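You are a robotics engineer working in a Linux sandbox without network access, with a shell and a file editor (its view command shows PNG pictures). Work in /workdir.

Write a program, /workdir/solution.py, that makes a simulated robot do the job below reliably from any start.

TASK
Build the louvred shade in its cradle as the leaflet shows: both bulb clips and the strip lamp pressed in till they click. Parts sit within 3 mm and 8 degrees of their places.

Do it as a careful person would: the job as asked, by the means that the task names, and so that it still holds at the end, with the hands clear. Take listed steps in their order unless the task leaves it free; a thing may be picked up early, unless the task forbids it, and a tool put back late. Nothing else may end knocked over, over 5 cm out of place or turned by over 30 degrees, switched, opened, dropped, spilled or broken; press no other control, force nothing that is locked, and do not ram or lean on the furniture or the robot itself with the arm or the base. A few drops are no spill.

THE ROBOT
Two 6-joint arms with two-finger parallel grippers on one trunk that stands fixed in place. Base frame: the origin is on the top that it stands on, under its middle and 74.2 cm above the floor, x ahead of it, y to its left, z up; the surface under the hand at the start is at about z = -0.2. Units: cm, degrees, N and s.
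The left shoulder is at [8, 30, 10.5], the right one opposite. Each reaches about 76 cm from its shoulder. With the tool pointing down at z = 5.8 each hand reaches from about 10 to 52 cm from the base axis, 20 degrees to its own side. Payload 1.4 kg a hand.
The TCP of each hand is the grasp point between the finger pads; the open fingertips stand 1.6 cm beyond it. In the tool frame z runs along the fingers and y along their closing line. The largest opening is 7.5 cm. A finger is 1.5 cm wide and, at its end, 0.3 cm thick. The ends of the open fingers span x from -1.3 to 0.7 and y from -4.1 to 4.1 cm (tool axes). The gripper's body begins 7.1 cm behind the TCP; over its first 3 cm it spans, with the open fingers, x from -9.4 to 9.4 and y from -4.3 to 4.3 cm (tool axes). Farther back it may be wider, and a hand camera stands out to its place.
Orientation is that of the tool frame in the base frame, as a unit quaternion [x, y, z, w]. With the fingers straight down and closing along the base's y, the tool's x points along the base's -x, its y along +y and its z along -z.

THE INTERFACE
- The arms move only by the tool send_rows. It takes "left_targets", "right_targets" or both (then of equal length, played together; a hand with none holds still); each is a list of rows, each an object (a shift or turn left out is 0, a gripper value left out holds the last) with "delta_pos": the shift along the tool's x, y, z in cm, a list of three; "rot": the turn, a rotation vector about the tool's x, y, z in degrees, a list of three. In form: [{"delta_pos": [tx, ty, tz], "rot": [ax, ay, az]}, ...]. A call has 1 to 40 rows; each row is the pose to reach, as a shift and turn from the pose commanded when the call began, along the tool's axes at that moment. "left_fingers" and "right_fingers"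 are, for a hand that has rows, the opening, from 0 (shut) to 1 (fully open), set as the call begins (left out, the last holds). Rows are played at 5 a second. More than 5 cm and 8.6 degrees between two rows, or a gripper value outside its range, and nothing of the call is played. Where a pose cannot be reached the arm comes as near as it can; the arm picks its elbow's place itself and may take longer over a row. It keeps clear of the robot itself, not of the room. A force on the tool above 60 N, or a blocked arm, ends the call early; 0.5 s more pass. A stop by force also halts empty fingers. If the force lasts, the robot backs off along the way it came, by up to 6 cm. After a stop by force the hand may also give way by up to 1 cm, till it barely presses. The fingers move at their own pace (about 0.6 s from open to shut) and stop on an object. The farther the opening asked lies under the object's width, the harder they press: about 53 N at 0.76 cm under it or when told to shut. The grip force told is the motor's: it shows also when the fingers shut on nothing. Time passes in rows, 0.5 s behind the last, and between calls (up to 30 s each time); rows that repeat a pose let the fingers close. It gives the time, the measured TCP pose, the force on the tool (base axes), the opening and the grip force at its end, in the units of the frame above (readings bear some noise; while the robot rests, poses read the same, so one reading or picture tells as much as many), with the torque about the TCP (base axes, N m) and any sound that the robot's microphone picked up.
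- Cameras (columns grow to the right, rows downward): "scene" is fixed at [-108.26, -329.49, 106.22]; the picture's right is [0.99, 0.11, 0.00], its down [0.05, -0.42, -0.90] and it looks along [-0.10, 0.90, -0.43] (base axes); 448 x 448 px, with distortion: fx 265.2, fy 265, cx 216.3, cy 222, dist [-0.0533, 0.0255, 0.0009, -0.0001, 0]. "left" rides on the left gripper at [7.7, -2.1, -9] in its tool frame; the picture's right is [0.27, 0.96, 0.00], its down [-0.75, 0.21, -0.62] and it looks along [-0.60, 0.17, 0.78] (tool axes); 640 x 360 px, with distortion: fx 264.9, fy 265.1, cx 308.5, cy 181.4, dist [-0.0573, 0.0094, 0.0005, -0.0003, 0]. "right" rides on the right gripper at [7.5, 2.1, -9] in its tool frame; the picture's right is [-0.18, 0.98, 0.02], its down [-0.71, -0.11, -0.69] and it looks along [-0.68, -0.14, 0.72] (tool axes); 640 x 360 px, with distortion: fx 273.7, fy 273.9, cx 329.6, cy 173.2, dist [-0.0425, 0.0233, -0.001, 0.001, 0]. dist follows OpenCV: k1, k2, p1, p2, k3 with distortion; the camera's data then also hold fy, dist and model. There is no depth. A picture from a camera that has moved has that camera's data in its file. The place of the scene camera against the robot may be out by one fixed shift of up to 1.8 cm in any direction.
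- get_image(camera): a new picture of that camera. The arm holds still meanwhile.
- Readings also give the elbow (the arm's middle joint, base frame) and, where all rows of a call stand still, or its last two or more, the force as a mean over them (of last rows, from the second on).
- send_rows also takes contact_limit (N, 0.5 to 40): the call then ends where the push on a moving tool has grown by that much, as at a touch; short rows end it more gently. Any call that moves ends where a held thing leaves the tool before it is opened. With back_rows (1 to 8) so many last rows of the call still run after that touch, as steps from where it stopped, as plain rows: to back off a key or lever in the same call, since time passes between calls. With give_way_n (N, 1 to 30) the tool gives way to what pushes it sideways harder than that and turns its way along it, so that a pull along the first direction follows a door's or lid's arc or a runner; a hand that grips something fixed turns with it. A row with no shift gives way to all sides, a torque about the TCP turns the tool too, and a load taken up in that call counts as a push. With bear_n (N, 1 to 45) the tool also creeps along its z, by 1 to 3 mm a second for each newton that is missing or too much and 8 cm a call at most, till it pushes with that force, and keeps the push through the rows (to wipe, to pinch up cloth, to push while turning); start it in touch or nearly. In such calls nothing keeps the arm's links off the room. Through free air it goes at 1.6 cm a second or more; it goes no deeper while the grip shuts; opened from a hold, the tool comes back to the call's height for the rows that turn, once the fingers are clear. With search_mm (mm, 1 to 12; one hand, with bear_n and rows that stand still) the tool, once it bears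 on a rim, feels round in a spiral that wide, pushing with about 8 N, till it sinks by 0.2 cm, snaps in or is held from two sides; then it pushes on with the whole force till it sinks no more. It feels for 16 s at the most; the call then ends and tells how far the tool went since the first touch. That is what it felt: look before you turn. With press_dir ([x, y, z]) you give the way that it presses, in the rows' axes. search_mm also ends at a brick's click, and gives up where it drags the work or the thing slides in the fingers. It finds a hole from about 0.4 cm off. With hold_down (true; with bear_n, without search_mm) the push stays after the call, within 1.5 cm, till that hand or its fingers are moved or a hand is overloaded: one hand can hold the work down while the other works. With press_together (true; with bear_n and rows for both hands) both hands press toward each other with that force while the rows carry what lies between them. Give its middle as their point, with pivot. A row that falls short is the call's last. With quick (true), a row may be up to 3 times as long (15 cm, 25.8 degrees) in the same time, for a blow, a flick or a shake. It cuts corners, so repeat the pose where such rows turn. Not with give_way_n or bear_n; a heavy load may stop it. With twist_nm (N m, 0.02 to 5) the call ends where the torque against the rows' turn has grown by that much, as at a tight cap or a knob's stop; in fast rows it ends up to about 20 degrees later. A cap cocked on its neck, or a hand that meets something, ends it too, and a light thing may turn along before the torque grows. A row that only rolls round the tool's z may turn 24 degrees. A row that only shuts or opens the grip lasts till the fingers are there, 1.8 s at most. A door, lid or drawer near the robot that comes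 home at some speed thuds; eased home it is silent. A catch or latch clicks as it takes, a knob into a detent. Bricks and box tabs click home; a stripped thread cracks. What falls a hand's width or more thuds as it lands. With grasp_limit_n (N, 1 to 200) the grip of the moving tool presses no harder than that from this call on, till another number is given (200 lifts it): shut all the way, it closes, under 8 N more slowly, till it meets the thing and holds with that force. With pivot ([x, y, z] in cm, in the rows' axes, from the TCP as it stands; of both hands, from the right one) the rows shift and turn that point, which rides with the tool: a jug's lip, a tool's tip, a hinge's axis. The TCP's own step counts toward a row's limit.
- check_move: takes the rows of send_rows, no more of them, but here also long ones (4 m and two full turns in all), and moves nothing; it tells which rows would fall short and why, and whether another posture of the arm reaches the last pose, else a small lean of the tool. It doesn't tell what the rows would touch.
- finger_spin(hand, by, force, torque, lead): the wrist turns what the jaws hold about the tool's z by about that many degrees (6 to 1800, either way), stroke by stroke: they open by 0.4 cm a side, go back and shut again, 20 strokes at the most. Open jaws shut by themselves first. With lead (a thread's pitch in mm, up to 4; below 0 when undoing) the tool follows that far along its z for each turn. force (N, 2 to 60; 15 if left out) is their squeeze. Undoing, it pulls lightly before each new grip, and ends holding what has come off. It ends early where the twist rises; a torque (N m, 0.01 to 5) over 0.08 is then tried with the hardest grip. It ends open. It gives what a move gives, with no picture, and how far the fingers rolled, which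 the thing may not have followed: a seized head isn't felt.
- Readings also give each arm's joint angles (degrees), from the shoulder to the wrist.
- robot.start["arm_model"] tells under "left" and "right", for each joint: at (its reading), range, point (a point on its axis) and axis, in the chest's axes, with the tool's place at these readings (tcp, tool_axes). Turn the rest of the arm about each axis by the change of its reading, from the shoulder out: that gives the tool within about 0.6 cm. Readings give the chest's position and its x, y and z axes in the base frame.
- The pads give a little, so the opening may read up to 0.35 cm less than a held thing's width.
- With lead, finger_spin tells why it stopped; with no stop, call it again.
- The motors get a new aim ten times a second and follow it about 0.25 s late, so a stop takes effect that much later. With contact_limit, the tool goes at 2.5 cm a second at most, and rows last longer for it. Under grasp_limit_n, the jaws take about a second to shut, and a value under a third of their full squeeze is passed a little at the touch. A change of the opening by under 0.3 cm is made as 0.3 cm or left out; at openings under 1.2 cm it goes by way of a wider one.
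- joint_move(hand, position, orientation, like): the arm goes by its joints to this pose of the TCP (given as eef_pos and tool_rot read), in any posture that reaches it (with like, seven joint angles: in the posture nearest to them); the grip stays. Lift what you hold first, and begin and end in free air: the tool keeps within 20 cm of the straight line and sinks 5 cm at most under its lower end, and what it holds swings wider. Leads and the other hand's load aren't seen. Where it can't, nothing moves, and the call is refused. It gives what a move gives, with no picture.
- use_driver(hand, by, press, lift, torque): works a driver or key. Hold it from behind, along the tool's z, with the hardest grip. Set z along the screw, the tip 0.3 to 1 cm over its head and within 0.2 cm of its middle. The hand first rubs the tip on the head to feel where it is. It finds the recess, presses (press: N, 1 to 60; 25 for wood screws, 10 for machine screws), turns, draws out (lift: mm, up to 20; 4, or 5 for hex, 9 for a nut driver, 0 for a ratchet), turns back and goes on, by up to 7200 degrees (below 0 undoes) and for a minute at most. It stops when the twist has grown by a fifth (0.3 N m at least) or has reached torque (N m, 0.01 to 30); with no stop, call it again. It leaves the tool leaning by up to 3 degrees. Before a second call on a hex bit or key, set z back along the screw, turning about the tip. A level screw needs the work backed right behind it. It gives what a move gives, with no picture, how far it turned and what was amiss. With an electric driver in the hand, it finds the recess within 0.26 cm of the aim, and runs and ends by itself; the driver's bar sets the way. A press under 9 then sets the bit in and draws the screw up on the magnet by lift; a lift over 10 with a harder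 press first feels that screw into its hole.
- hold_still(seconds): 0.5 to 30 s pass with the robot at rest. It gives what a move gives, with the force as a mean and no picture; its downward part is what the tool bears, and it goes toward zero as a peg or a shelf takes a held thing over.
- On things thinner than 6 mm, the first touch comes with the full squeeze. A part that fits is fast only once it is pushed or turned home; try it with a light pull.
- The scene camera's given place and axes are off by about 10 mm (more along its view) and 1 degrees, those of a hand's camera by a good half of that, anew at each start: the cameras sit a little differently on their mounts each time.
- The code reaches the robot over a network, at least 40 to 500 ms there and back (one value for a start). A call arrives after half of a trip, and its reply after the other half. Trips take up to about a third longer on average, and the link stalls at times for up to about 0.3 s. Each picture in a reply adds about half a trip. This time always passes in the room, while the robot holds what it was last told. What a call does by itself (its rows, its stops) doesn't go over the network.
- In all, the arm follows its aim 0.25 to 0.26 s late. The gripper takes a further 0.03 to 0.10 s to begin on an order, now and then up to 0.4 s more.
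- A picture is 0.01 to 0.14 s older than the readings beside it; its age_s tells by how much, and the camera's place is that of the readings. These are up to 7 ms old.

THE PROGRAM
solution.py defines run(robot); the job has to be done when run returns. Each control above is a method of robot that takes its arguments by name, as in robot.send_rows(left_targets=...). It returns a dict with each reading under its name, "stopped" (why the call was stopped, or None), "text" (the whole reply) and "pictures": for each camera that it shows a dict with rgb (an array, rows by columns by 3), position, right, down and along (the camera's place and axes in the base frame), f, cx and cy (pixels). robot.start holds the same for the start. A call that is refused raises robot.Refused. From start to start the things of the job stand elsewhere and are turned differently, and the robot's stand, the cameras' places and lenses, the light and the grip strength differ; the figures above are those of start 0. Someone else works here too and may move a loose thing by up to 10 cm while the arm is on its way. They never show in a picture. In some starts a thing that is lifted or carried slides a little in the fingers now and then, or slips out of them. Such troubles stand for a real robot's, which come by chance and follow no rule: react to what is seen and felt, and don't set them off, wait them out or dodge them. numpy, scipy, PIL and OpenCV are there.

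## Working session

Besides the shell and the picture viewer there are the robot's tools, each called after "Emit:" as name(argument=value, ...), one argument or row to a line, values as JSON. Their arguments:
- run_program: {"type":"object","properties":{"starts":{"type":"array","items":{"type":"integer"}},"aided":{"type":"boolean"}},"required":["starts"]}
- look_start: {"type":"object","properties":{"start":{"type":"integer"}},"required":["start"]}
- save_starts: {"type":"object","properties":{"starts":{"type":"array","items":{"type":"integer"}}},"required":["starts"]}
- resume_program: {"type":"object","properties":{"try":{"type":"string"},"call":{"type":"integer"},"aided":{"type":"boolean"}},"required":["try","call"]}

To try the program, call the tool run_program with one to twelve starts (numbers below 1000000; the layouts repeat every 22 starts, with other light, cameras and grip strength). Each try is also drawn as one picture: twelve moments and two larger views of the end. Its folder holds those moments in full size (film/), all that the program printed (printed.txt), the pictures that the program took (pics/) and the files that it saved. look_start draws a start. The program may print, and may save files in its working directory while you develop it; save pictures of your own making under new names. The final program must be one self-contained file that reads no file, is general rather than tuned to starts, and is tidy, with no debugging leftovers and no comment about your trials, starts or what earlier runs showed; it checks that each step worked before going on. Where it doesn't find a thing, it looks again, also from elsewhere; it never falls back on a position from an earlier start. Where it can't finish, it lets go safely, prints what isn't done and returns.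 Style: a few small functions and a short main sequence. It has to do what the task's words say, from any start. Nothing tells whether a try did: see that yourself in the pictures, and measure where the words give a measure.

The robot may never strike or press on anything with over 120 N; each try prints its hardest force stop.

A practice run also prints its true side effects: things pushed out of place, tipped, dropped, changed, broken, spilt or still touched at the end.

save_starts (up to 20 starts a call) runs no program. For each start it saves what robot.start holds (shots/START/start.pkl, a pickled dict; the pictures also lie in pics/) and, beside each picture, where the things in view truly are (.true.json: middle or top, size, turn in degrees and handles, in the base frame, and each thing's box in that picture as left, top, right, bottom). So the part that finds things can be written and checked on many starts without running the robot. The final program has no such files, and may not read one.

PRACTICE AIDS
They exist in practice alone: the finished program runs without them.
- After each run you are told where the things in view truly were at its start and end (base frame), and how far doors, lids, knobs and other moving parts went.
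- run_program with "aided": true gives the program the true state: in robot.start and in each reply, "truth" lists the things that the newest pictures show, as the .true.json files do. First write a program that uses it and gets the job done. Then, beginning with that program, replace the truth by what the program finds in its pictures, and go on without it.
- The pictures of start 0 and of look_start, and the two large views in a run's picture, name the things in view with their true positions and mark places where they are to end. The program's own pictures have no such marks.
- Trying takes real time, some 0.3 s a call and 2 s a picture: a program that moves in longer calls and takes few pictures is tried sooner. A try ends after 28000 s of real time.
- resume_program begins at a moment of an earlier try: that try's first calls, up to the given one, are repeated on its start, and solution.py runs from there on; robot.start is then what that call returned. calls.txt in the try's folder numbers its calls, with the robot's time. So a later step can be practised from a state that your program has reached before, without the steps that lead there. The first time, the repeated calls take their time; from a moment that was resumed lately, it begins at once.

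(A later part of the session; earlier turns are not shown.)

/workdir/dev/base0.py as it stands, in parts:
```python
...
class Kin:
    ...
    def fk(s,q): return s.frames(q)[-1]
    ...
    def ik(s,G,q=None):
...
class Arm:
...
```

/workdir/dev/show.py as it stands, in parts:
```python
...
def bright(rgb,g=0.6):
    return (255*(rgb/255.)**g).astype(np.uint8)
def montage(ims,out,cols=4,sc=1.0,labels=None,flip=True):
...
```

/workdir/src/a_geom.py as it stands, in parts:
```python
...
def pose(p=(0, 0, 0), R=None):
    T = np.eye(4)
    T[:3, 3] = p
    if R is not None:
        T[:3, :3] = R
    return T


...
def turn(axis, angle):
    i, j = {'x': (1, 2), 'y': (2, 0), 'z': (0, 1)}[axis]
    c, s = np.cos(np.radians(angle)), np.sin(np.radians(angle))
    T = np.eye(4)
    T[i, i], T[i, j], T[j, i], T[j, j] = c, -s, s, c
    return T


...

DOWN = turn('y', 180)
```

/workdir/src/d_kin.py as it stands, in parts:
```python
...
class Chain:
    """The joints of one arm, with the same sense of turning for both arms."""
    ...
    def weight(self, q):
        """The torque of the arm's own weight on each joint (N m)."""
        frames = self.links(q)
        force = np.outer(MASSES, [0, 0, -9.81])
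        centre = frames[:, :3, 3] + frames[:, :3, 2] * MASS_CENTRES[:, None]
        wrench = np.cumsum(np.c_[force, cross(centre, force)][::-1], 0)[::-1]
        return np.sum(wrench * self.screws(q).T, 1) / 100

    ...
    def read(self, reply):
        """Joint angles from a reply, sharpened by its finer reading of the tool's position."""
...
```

View /workdir/pics/m.png

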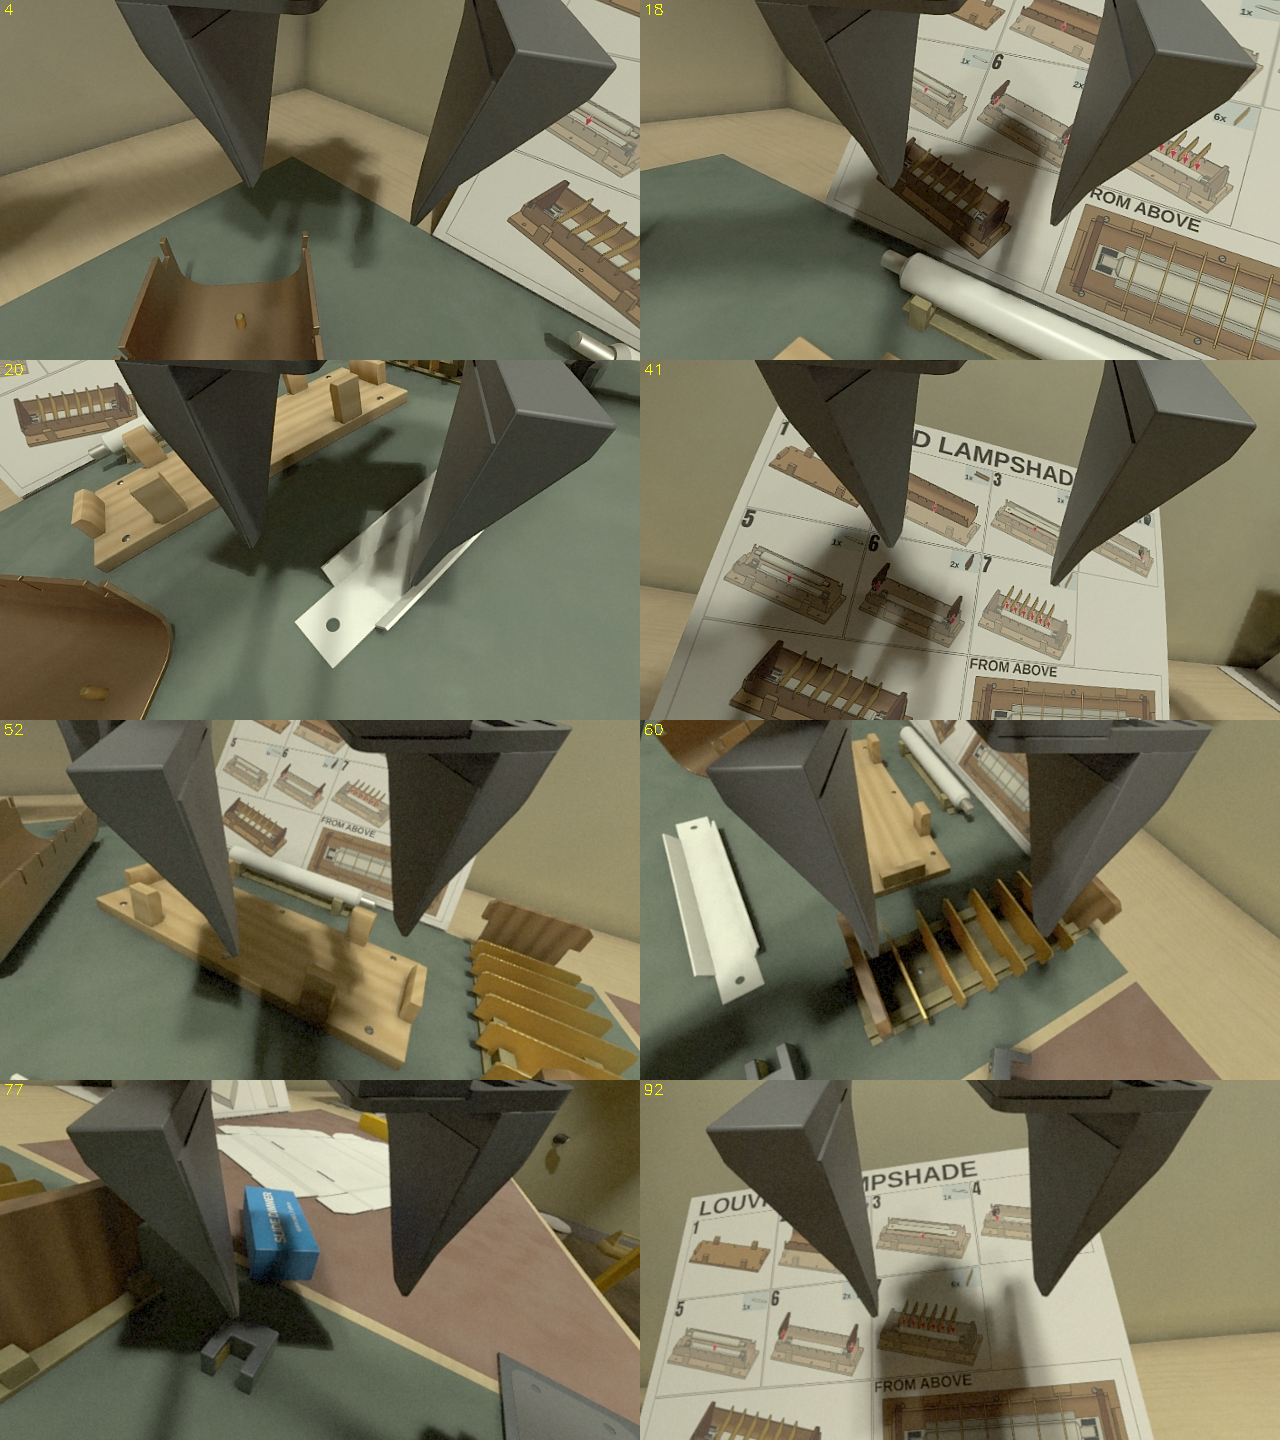

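```bash
cd /workdir && python - <<'E'
import json,glob
for s in range(20):
    seen={}
    for f in sorted(glob.glob(f'shots/{s}/pics/*.true.json')):
        d=json.load(open(f))
        for t in d['things']:
            if 'centre' in t: seen[(t['name'],tuple(t['centre']))]=t
    print(s,'; '.join(f"{k[0].split()[-1][:6]} {t['centre'][0]:.0f},{t['centre'][1]:.0f},{t['centre'][2]:.1f}@{t.get('yaw',0):.0f}" for k,t in seen.items() if 'louvre' not in k[0]))
E
python -c "
import pickle
r=pickle.load(open('/workdir/shots/0/start.pkl','rb')); print(r.keys()); print(r['text'][:1500]); print({k:v for k,v in r['pictures']['left'].items() if k!='rgb'})"
```

```text
0 trough 27,20,2.5@53; cheek 32,-26,3.4@5; cheek 52,-25,3.4@5; clip 40,-36,0.6@39; lamp 48,2,1.9@-85; packet 29,-40,1.1@-47; wall 42,-53,-0.1@0; top 41,-55,-0.1@0; wall 40,-58,-0.1@0; leafle 61,4,13.0@-85
1 trough 29,22,2.1@-160; cheek 34,-26,2.9@6; cheek 53,-24,2.9@6; lamp 49,2,1.6@-84; packet 31,-39,0.8@-37; ear 31,-52,-0.4@0; wall 45,-55,-0.4@0; top 44,-57,-0.4@0; wall 42,-59,-0.4@0; leafle 63,3,12.7@-82
2 trough 36,24,1.7@151; strip 17,-2,-0.3@84; cheek 33,-29,2.5@1; cheek 52,-28,2.5@1; lamp 50,-2,1.1@-89; packet 34,-43,1.3@-12; wall 36,-52,-0.8@0; top 35,-55,-0.8@0; wall 35,-57,-0.8@0; ear 48,-59,-0.8@0
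3 trough 25,30,2.7@93; cheek 27,-30,3.6@2; cheek 48,-29,3.6@2; clip 36,-40,0.8@60; lamp 45,-2,2.1@-88; packet 24,-42,1.3@-20; leafle 59,-2,13.1@-87; wall 36,-62,0.0@0; ear 49,-69,0.0@0
4 trough 24,25,2.9@94; cheek 32,-29,3.8@3; cheek 54,-28,3.8@3; lamp 45,4,1.2@-83; packet 38,-44,1.3@-9; wall 40,-55,0.1@0; top 40,-57,0.1@0; wall 40,-60,0.1@0; ear 53,-60,0.1@0; leafle 64,2,13.2@-87
5 trough 41,22,2.7@-172; cheek 29,-34,3.6@-5; cheek 50,-36,3.6@-5; clip 42,-44,0.8@133; lamp 50,-8,2.1@-95; packet 27,-45,1.3@7; leafle 64,-10,13.1@-95; wall 29,-57,0.0@0; ear 41,-63,0.0@0; wall 28,-62,0.0@0
6 trough 28,25,2.7@8; strip 19,-4,0.4@118; cheek 32,-25,3.6@7; cheek 54,-22,3.6@7; lamp 47,7,2.0@-83; packet 41,-42,1.1@-37; wall 39,-50,-0.2@0; top 39,-53,-0.2@0; wall 38,-56,-0.2@0; leafle 62,6,12.9@-83
7 trough 34,24,2.3@-52; cheek 31,-30,3.1@-2; cheek 50,-31,3.1@-2; clip 46,-19,0.5@55; lamp 49,-4,1.7@-92; packet 31,-42,1.1@-40; wall 31,-55,-0.2@0; top 31,-58,-0.2@0; ear 44,-61,-0.2@0; wall 30,-60,-0.2@0
8 trough 34,20,2.3@-139; strip 19,-2,0.1@-175; cheek 31,-29,3.2@0; cheek 52,-29,3.2@0; clip 18,-26,0.4@66; clip 46,-3,0.4@-135; lamp 50,-2,1.7@-90; packet 36,-43,0.8@-47; wall 38,-56,-0.4@0; top 37,-58,-0.4@0
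9 trough 27,29,2.1@-175; strip 14,5,-0.1@-82; cheek 28,-28,3.0@4; cheek 50,-27,3.0@4; lamp 45,-0,1.5@-86; packet 35,-44,0.5@-2; wall 38,-54,-0.6@0; top 38,-56,-0.6@0; wall 38,-59,-0.6@0; leafle 59,1,12.5@-85
10 trough 39,26,2.9@10; strip 15,-6,0.7@96; cheek 31,-31,3.8@1; cheek 53,-31,3.8@1; clip 45,-24,0.9@169; lamp 50,-4,2.3@-89; packet 28,-50,1.4@-19; ear 41,-60,0.1@0; leafle 64,-3,13.2@-87; wall 27,-61,0.1@0
11 trough 32,23,2.7@28; cheek 29,-32,3.6@-6; cheek 50,-34,3.6@-6; clip 45,-23,0.8@98; lamp 49,14,1.2@90; packet 32,-52,1.3@-10; leafle 64,-7,13.2@-95; wall 29,-61,0.1@0; wall 28,-66,0.1@0
12 
13 trough 26,30,2.3@94; cheek 52,-24,3.1@5; clip 46,-13,0.4@122; lamp 48,2,1.7@-85; packet 28,-43,5.0@-59; wall 40,-48,-0.3@0; top 40,-51,-0.3@0; wall 40,-53,-0.3@0; ear 53,-54,-0.3@0; leafle 62,4,12.8@-85
14 trough 33,66,2.0@174; strip 32,44,-0.3@89; cheek 31,10,2.9@-5; cheek 53,8,2.9@-5; lamp 53,35,1.4@-95; side 39,-32,-0.8@0; ear 38,-23,-0.8@0; ear 40,-41,-0.8@0; box 26,-34,-0.8@-174; wall 25,-25,-0.8@0; top 25,-22,-0.8@0
15 trough 34,24,2.5@97; strip 18,1,0.3@-97; cheek 23,-32,3.4@-3; cheek 45,-33,3.4@-3; lamp 43,-6,1.9@-93; packet 27,-45,1.0@21; leafle 57,-5,12.8@-92; wall 26,-54,-0.3@0; wall 25,-60,-0.3@0; side 35,-72,-0.3@0; box 22,-68,-0.3@164
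16 trough 30,26,2.1@71; strip 19,-6,0.0@-47; cheek 31,-28,3.0@3; cheek 52,-28,3.0@2; lamp 49,-2,1.5@-88; packet 36,-44,0.7@-42; wall 33,-54,-0.5@0; top 33,-56,-0.5@0; ear 46,-59,-0.5@0; wall 33,-59,-0.5@0
17 trough 40,29,2.3@68; cheek 30,-30,3.2@0; cheek 52,-30,3.2@0; clip 47,-20,0.3@123; lamp 49,-3,1.7@-90; packet 34,-44,0.7@-136; ear 43,-56,-0.5@0; wall 29,-56,-0.5@0; top 30,-58,-0.5@0; leafle 63,-3,12.6@-90
18 trough 33,19,2.3@-5; strip 18,-7,0.2@68; cheek 30,-31,3.2@-3; cheek 51,-33,3.2@-3; clip 40,-42,0.4@43; lamp 50,-6,1.7@-93; packet 31,-47,0.9@-52; leafle 62,-6,12.7@-93; wall 40,-63,-0.4@0; wall 36,-67,-0.4@0
19 trough 30,22,2.0@2; cheek 33,-28,2.9@3; cheek 54,-28,2.9@3; clip 50,-18,0.1@158; lamp 50,-1,1.5@-87; packet 35,-43,0.6@25; wall 34,-55,-0.6@0; top 34,-58,-0.6@0; wall 34,-61,-0.6@0; ear 47,-61,-0.6@0
dict_keys(['stopped', 'text', 'clock', 'left_eef_pos', 'left_tool_rot', 'left_wrist_force', 'left_ft_torque', 'left_finger_gap', 'left_grip_force', 'left_joint angles', 'left_elbow', 'right_eef_pos', 'right_tool_rot', 'right_wrist_force', 'right_ft_torque', 'right_finger_gap', 'right_grip_force', 'right_joint angles', 'right_elbow', 'chest position', 'chest axes', 'pictures', 'arm_model'])
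clock: 0.0
left_eef_pos: [39.59, 29.26, 11.34]
left_tool_rot: [-0.003, 1.0, -0.008, -0.006]
left_wrist_force: [0.1, -0.3, -0.7]
left_ft_torque: [0.02, -0.01, -0.02]
left_finger_gap: 7.49
left_grip_force: 0.1
left_joint angles: [0.7, 24.9, 0.0, 77.0, 78.9, 89.1, 1.0]
left_elbow: [19.1, 29.79, 34.5]
right_eef_pos: [39.91, -29.38, 12.1]
right_tool_rot: [0.004, 1.0, 0.006, -0.009]
right_wrist_force: [0.3, 1.4, -1.0]
right_ft_torque: [-0.02, -0.04, -0.02]
right_finger_gap: 7.49
right_grip_force: 0.0
right_joint angles: [0.6, 25.9, 0.0, 73.7, 81.3, 89.3, 1.0]
right_elbow: [19.5, -29.89, 34.2]
chest position: [0.01, -0.0, 10.5]
chest axes: [[1.0, 0.0, 0.0], [0.0, 1.0, 0.0], [0.0, 0.0, 1.0]]
{'position': array([32.06, 27.15, 20.36]), 'right': array([-0.27  ,  0.9627, -0.0118]), 'down': array([0.7588, 0.2203, 0.6129]), 'along': array([ 0.5928,  0.1565, -0.79  ]), 'f': 264.9, 'cx': 308.5, 'cy': 181.4, 'fy': 265.1, 'dist': array([-0.0573,  0.0094,  0.0005, -0.0003,  0.    ]), 'model': 'radial', 'age_s': 0.034}
```

Emit:
save_starts(
  starts=[20,21,34,36,22,26,33],
)

```text
shots/20: start.pkl, pics/000_scene.true.json, pics/000_right.true.json, pics/000_left.true.json
shots/21: start.pkl, pics/000_scene.true.json, pics/000_right.true.json, pics/000_left.true.json
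shots/34: start.pkl, 
shots/36: start.pkl, pics/000_scene.true.json, pics/000_right.true.json, pics/000_left.true.json
shots/22: start.pkl, pics/000_scene.true.json, pics/000_right.true.json, pics/000_left.true.json
shots/26: start.pkl, pics/000_scene.true.json, pics/000_right.true.json, pics/000_left.true.json
shots/33: start.pkl, pics/000_scene.true.json, pics/000_right.true.json, pics/000_left.true.json
```

```bash
cd /workdir && python - <<'E'
import json,glob,pickle,sys
sys.path.insert(0,'dev')
from show import *
for s in (20,21,0,22,4,26,11,33,14,36):
    seen={}
    for f in sorted(glob.glob(f'shots/{s}/pics/*.true.json')):
        d=json.load(open(f))
        for t in d['things']:
            if 'centre' in t: seen[(t['name'],tuple(t['centre']))]=t
    print(s,'; '.join(f"{k[0].split()[-1][:6]} {t['centre'][0]:.0f},{t['centre'][1]:.0f},{t['centre'][2]:.1f}@{t.get('yaw',0):.0f}/{t.get('tilt',0)}" for k,t in seen.items() if k[0].split()[-1] in ('trough','strip','cheek','clip','lamp','packet')))
ims=[];lab=[]
for s in (12,34,14,36,20,21):
    r=pickle.load(open(f'shots/{s}/start.pkl','rb'))
    print(s,r['left_eef_pos'],r['right_eef_pos'])
    for c in ('left','right'): ims.append(bright(r['pictures'][c]['rgb'])); lab.append(f'{s}{c}')
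montage(ims,'pics/m.png',4,0.6,lab)
E
```

```text
20 trough 27,57,2.0@20/0; strip 18,34,0.0@-97/0; cheek 28,11,2.9@3/0; cheek 48,12,2.9@7/0; clip 27,0,0.2@141/90; clip 23,4,0.2@-123/90; lamp 43,39,1.5@-83/5
21 trough 48,34,2.1@152/0; strip 26,14,-0.2@-137/0; cheek 15,-2,3.1@-46/0; cheek 31,-18,3.1@-46/0; lamp 48,3,1.5@-136/5; packet 6,-11,0.6@-68/0
0 trough 27,20,2.5@53/0; cheek 32,-26,3.4@5/0; cheek 52,-25,3.4@5/0; clip 40,-36,0.6@39/90; lamp 48,2,1.9@-85/5; packet 29,-40,1.1@-47/0
22 trough 27,20,2.5@53/0; strip 20,-11,0.4@101/0; cheek 32,-26,3.4@5/0; cheek 52,-25,3.4@5/0; clip 40,-36,0.6@39/90; lamp 48,2,1.9@-85/5; packet 29,-40,1.1@-47/0
4 trough 24,25,2.9@94/0; cheek 32,-29,3.8@3/0; cheek 54,-28,3.8@3/0; lamp 45,4,1.2@-83/9; packet 38,-44,1.3@-9/0
26 trough 24,25,2.9@94/0; strip 20,-10,0.6@88/0; cheek 32,-29,3.8@3/0; cheek 54,-28,3.8@3/0; lamp 46,4,1.2@-83/9; packet 38,-44,1.3@-9/0
11 trough 32,23,2.7@28/0; cheek 29,-32,3.6@-6/0; cheek 50,-34,3.6@-6/0; clip 45,-23,0.8@98/90; lamp 49,14,1.2@90/0; packet 32,-52,1.3@-10/0
33 trough 32,23,2.7@28/0; strip 25,-8,0.6@-106/0; cheek 29,-32,3.6@-6/0; cheek 50,-34,3.6@-6/0; clip 27,-23,0.8@136/90; clip 45,-23,0.8@98/90; lamp 49,14,1.2@90/0; packet 32,-52,1.3@-10/0
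14 trough 33,66,2.0@174/0; strip 32,44,-0.3@89/0; cheek 31,10,2.9@-5/0; cheek 53,8,2.9@-5/0; lamp 53,35,1.4@-95/5
36 trough 33,66,2.0@174/0; strip 32,44,-0.3@89/0; cheek 31,10,2.9@-5/0; cheek 53,8,2.9@-5/0; lamp 53,35,1.4@-95/5
12 [39.82, 29.3, 11.28] [39.74, -29.35, 12.09]
34 [39.78, 29.32, 11.28] [39.78, -29.33, 12.08]
14 [39.8, 29.26, 11.2] [39.74, -29.37, 12.06]
36 [39.82, 29.28, 11.2] [39.76, -29.37, 12.06]
20 [39.79, 29.32, 11.27] [39.86, -29.42, 12.11]
21 [39.81, 29.23, 11.57] [30.65, -29.41, 12.33]
```

View /workdir/pics/m.png

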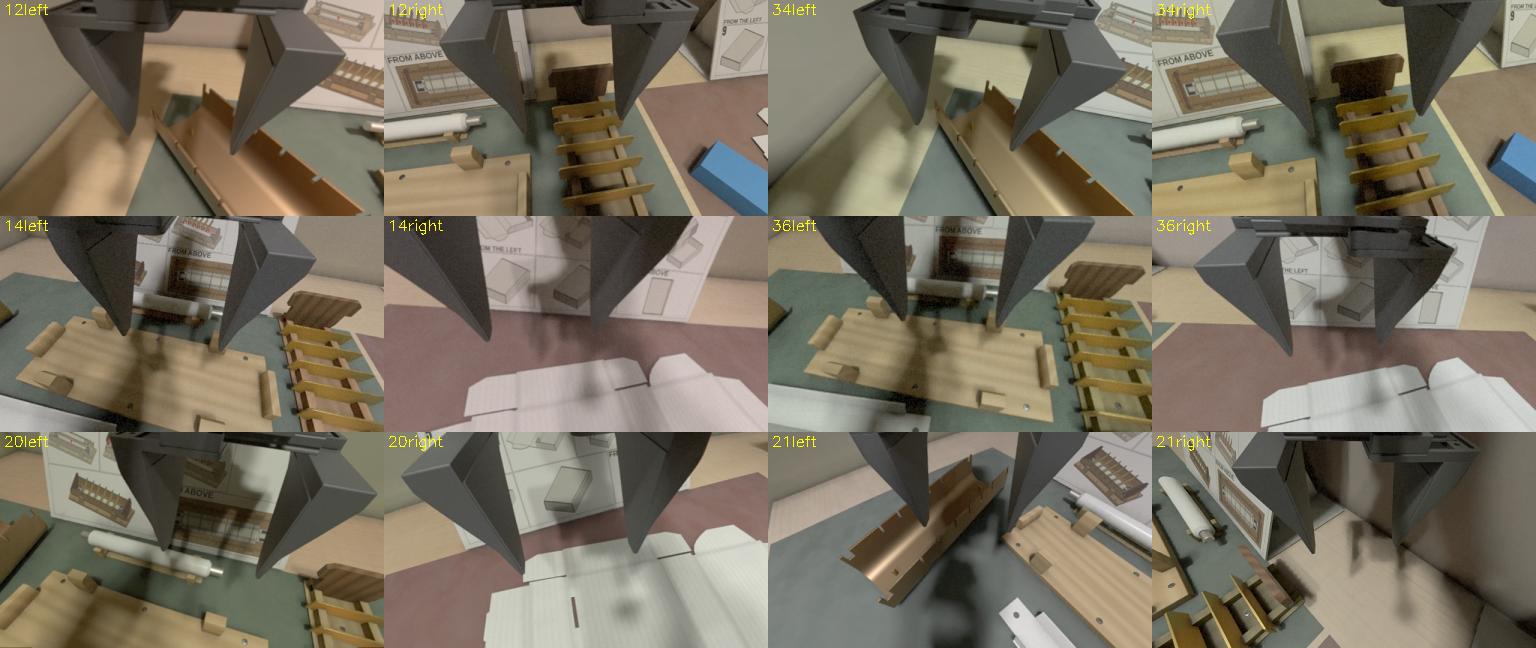

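Emit:
look_start(
  start=21,
)

```text
clock: 0.0
left_eef_pos: [39.81, 29.23, 11.57]
left_tool_rot: [-0.002, 1.0, -0.008, -0.005]
left_wrist_force: [-0.2, 0.1, -0.2]
left_ft_torque: [0.0, 0.0, 0.01]
left_finger_gap: 7.52
left_grip_force: 0.1
left_joint angles: [0.8, 25.2, 0.0, 75.8, 79.5, 89.1, 0.9]
left_elbow: [19.31, 29.8, 34.39]
right_eef_pos: [30.65, -29.41, 12.33]
right_tool_rot: [0.003, 1.0, 0.005, -0.008]
right_wrist_force: [0.0, 0.7, -0.8]
right_ft_torque: [0.01, 0.0, 0.02]
right_finger_gap: 7.52
right_grip_force: 0.0
right_joint angles: [0.7, 4.8, 0.0, 100.2, 76.0, 89.4, 1.1]
right_elbow: [10.23, -29.89, 36.82]
chest position: [0.01, 0.0, 10.5]
chest axes: [[1.0, 0.0, 0.0], [0.0, 1.0, 0.0], [0.0, 0.0, 1.0]]
pictures: runs/008_start21/pics/000_scene.png, runs/008_start21/pics/000_right.png, runs/008_start21/pics/000_left.png
```

```bash
cd /workdir && python - <<'E'
import json,glob,pickle,sys
sys.path.insert(0,'dev')
from show import *
ims=[];lab=[]
for s in range(22):
    r=pickle.load(open(f'shots/{s}/start.pkl','rb')); p=r['pictures']['scene']
    d=np.array([30,0,0])-p['position']; z=d@p['along']; u=int(d@p['right']/z*p['f']+p['cx']); v=int(d@p['down']/z*p['f']+p['cy'])
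    print(s,p['position'],u,v,round(z),r['left_eef_pos'],r['right_eef_pos'])
    im=np.pad(p['rgb'],((100,100),(100,100),(0,0)))[v+40:v+150,u+20:u+180]
    if im.shape[:2]==(110,160): ims.append(bright(im,.8)); lab.append(s)
montage(ims,'pics/m.png',5,2,lab,flip=False)
for f in sorted(glob.glob(f'shots/21/pics/*.true.json')):
    for t in json.load(open(f))['things']: print(f[-16:-10],t['name'],t.get('centre'),t.get('top'),t.get('size'),t.get('yaw'))
E
```

```text
0 [-108.26 -329.49  106.22] 356 192 328 [39.59, 29.26, 11.34] [39.91, -29.38, 12.1]
1 [ -70.67 -347.38   59.96] 381 219 321 [39.68, 29.34, 11.29] [39.85, -29.51, 12.11]
2 [-207.29 -224.7   143.12] 323 86 299 [39.86, 29.29, 11.51] [39.83, -29.37, 12.11]
3 [-171.33 -366.11   66.34] 376 211 390 [39.81, 29.26, 11.24] [39.85, -29.36, 12.06]
4 [ -90.36 -328.84   99.54] 349 192 318 [39.72, 29.32, 11.24] [39.79, -29.27, 12.09]
5 [-144.97 -287.77   69.18] 353 205 285 [39.72, 29.32, 11.39] [39.7, -29.26, 12.15]
6 [-198.66 -362.59   82.95] 352 191 415 [39.7, 29.31, 10.67] [39.87, -29.42, 12.02]
7 [-146.08 -261.25  132.83] 359 164 280 [39.75, 29.36, 11.32] [39.68, -29.29, 12.16]
8 [-7.27 -0.58 60.38] 228 225 71 [39.79, 29.27, 11.22] [39.74, -29.25, 12.07]
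9 [-183.27 -356.76  111.59] 353 174 401 [39.64, 29.22, 10.42] [39.82, -29.34, 12.1]
10 [-212.15 -235.59  137.9 ] 339 62 312 [39.8, 29.36, 11.26] [39.86, -29.29, 12.12]
11 [-187.81 -330.82  128.79] 347 174 384 [39.73, 29.33, 11.25] [39.74, -29.42, 12.12]
12 [-7.18  0.14 60.45] 225 226 71 [39.82, 29.3, 11.28] [39.74, -29.35, 12.09]
13 [-126.57 -361.73  122.39] 359 192 378 [39.72, 29.31, 11.29] [39.87, -29.46, 12.1]
14 [-175.34 -219.81  105.04] 383 176 259 [39.8, 29.26, 11.2] [39.74, -29.37, 12.06]
15 [-213.78 -260.91  157.56] 364 110 346 [39.85, 29.3, 11.3] [39.82, -29.37, 12.1]
16 [-197.4  -245.07  128.73] 369 93 300 [39.78, 29.3, 11.28] [39.76, -29.39, 12.17]
17 [-122.01 -280.27  102.76] 375 193 272 [39.85, 29.28, 11.24] [39.78, -29.38, 12.05]
18 [-208.66 -224.54  140.32] 364 79 296 [39.82, 29.28, 11.27] [39.86, -29.36, 12.1]
19 [-123.93 -361.94  128.31] 358 178 380 [39.7, 29.33, 11.22] [39.77, -29.36, 12.1]
20 [-8.7   6.73 61.7 ] 322 284 62 [39.79, 29.32, 11.27] [39.86, -29.42, 12.11]
21 [-279.48  -83.49   65.3 ] 369 218 261 [39.81, 29.23, 11.57] [30.65, -29.41, 12.33]
0_left slotted trough [47.9, 34.5, 2.1] None [30.1, 9.0, 6.0] 152.0
0_left reflector strip [25.6, 13.9, -0.2] None [26.6, 5.3, 1.5] -137.0
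0_left brass louvre [22.1, -9.3, 1.1] None [0.2, 10.1, 3.1] -46.0
0_left brass louvre [24.2, -11.5, 1.1] None [0.2, 10.1, 3.1] -46.0
0_left brass louvre [26.4, -13.8, 1.1] None [0.2, 10.1, 3.1] -46.0
0_left brass louvre [28.6, -16.1, 1.1] None [0.2, 10.1, 3.1] -46.0
0_left walnut end cheek [15.3, -2.2, 3.1] None [0.9, 10.1, 7.1] -46.0
0_left walnut end cheek [30.9, -18.5, 3.1] None [0.9, 10.1, 7.1] -46.0
0_left strip lamp [48.1, 2.6, 1.5] None [24.9, 2.7, 2.7] -136.0
0_left dimmer packet [6.1, -11.3, 0.6] None [10.7, 5.1, 3.0] -68.0
0_left leaflet [57.7, -7.6, 12.4] None [42.0, 19.3, 26.5] -136.0
0_left leaflet [4.9, -57.9, 12.4] None [42.0, 19.3, 26.5] -136.0
_right slotted trough [47.9, 34.5, 2.1] None [30.1, 9.0, 6.0] 152.0
_right reflector strip [25.6, 13.9, -0.2] None [26.6, 5.3, 1.5] -137.0
_right brass louvre [22.1, -9.3, 1.1] None [0.2, 10.1, 3.1] -46.0
_right brass louvre [24.2, -11.5, 1.1] None [0.2, 10.1, 3.1] -46.0
_right brass louvre [26.4, -13.8, 1.1] None [0.2, 10.1, 3.1] -46.0
_right brass louvre [28.6, -16.1, 1.1] None [0.2, 10.1, 3.1] -46.0
_right walnut end cheek [15.3, -2.2, 3.1] None [0.9, 10.1, 7.1] -46.0
_right walnut end cheek [30.9, -18.5, 3.1] None [0.9, 10.1, 7.1] -46.0
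_right strip lamp [48.1, 2.6, 1.5] None [24.9, 2.7, 2.7] -136.0
_right dimmer packet [6.1, -11.3, 0.6] None [10.7, 5.1, 3.0] -68.0
_right leaflet [57.7, -7.6, 12.4] None [42.0, 19.3, 26.5] -136.0
_right leaflet [4.9, -57.9, 12.4] None [42.0, 19.3, 26.5] -136.0
_scene slotted trough [47.9, 34.5, 2.1] None [30.1, 9.0, 6.0] 152.0
_scene reflector strip [25.6, 13.9, -0.2] None [26.6, 5.3, 1.5] -137.0
_scene brass louvre [22.1, -9.3, 1.1] None [0.2, 10.1, 3.1] -46.0
_scene brass louvre [24.2, -11.5, 1.1] None [0.2, 10.1, 3.1] -46.0
_scene brass louvre [26.4, -13.8, 1.1] None [0.2, 10.1, 3.1] -46.0
_scene brass louvre [28.6, -16.1, 1.1] None [0.2, 10.1, 3.1] -46.0
_scene walnut end cheek [15.3, -2.2, 3.1] None [0.9, 10.1, 7.1] -46.0
_scene walnut end cheek [30.9, -18.5, 3.1] None [0.9, 10.1, 7.1] -46.0
_scene strip lamp [48.1, 2.6, 1.5] None [24.9, 2.7, 2.7] -136.0
_scene dimmer packet [6.1, -11.3, 0.6] None [10.7, 5.1, 3.0] -68.0
_scene leaflet [57.7, -7.6, 12.4] None [42.0, 19.3, 26.5] -136.0
_scene leaflet [4.9, -57.9, 12.4] None [42.0, 19.3, 26.5] -136.0
```

View /workdir/pics/m.png

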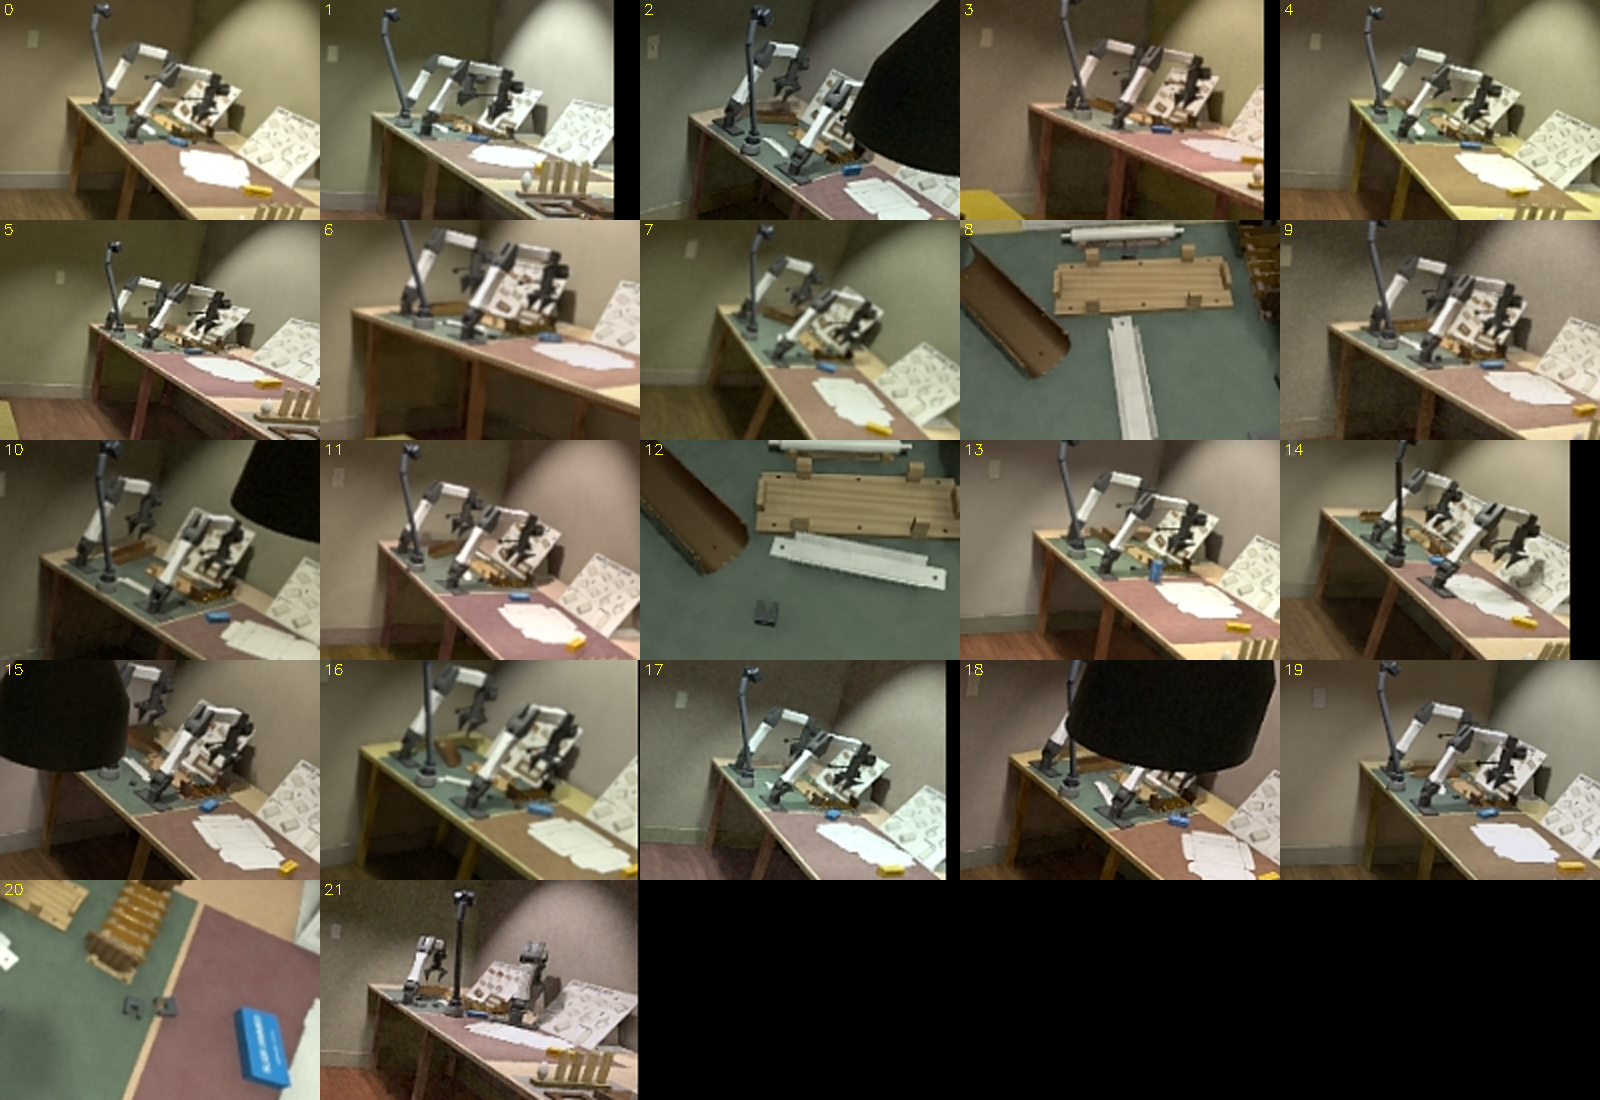

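View /workdir/runs/008_start21/pics/000_right.png

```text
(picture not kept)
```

```bash
cd /workdir && cat > dev/s4.py <<'E'
def run(robot):
    np.set_printoptions(precision=2,suppress=True,linewidth=200)
    a=Arm(robot,'right'); k=a.kin; c=Chain('right'); L=[]
    G=pose([30,-20,13],DOWN)
    a.r=robot.joint_move(hand='right',position=[30,-20,13],orientation=[0,1,0,0]); a.cmd=G
    print(a.r['clock'],a.r['stopped'],k.ik(G)[0]-c.read(a.r))
    rng=np.random.default_rng(0)
    def send(Q):
        q=k.ik(a.cmd)[0]; P=[]
        for v in Q:
            n=int(np.abs(v-q).sum()/7)+1; P+=[k.fk(q+(v-q)*(i+1)/n) for i in range(n)]; q=v
        a.send(P); return Q[-1]-c.read(a.r)
    for p in ((20,-18,12),(28,-9,12),(36,-2,12)):
        q0=k.ik(pose(p,DOWN))[0]
        for sp in (0.25,0.6,1.2):
            for sg in (1,-1):
                d=sg*np.array([1,1,-1,1,1,1.]); E=[]
                for t in range(4):
                    q1=q0+rng.uniform(-.2,.2,6)
                    E.append(send([q1-d*x for x in np.arange(0,4.9,sp)[::-1]]+[q1]*3))
                E=np.array(E); L.append((q0,sp,d,E))
                print(p[0],sp,sg,E.mean(0),E.std(0))
        print('w',c.weight(q0))
    pickle.dump(L,open('log.pkl','wb'))
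E
python - <<'E'
s=open('dev/base0.py').read()
g=open('src/a_geom.py').read().replace("DOWN = turn('y', 180)",'')
open('solution.py','w').write(g+open('src/d_kin.py').read()+s+open('dev/s4.py').read())
E
```

```text
(no output)
```

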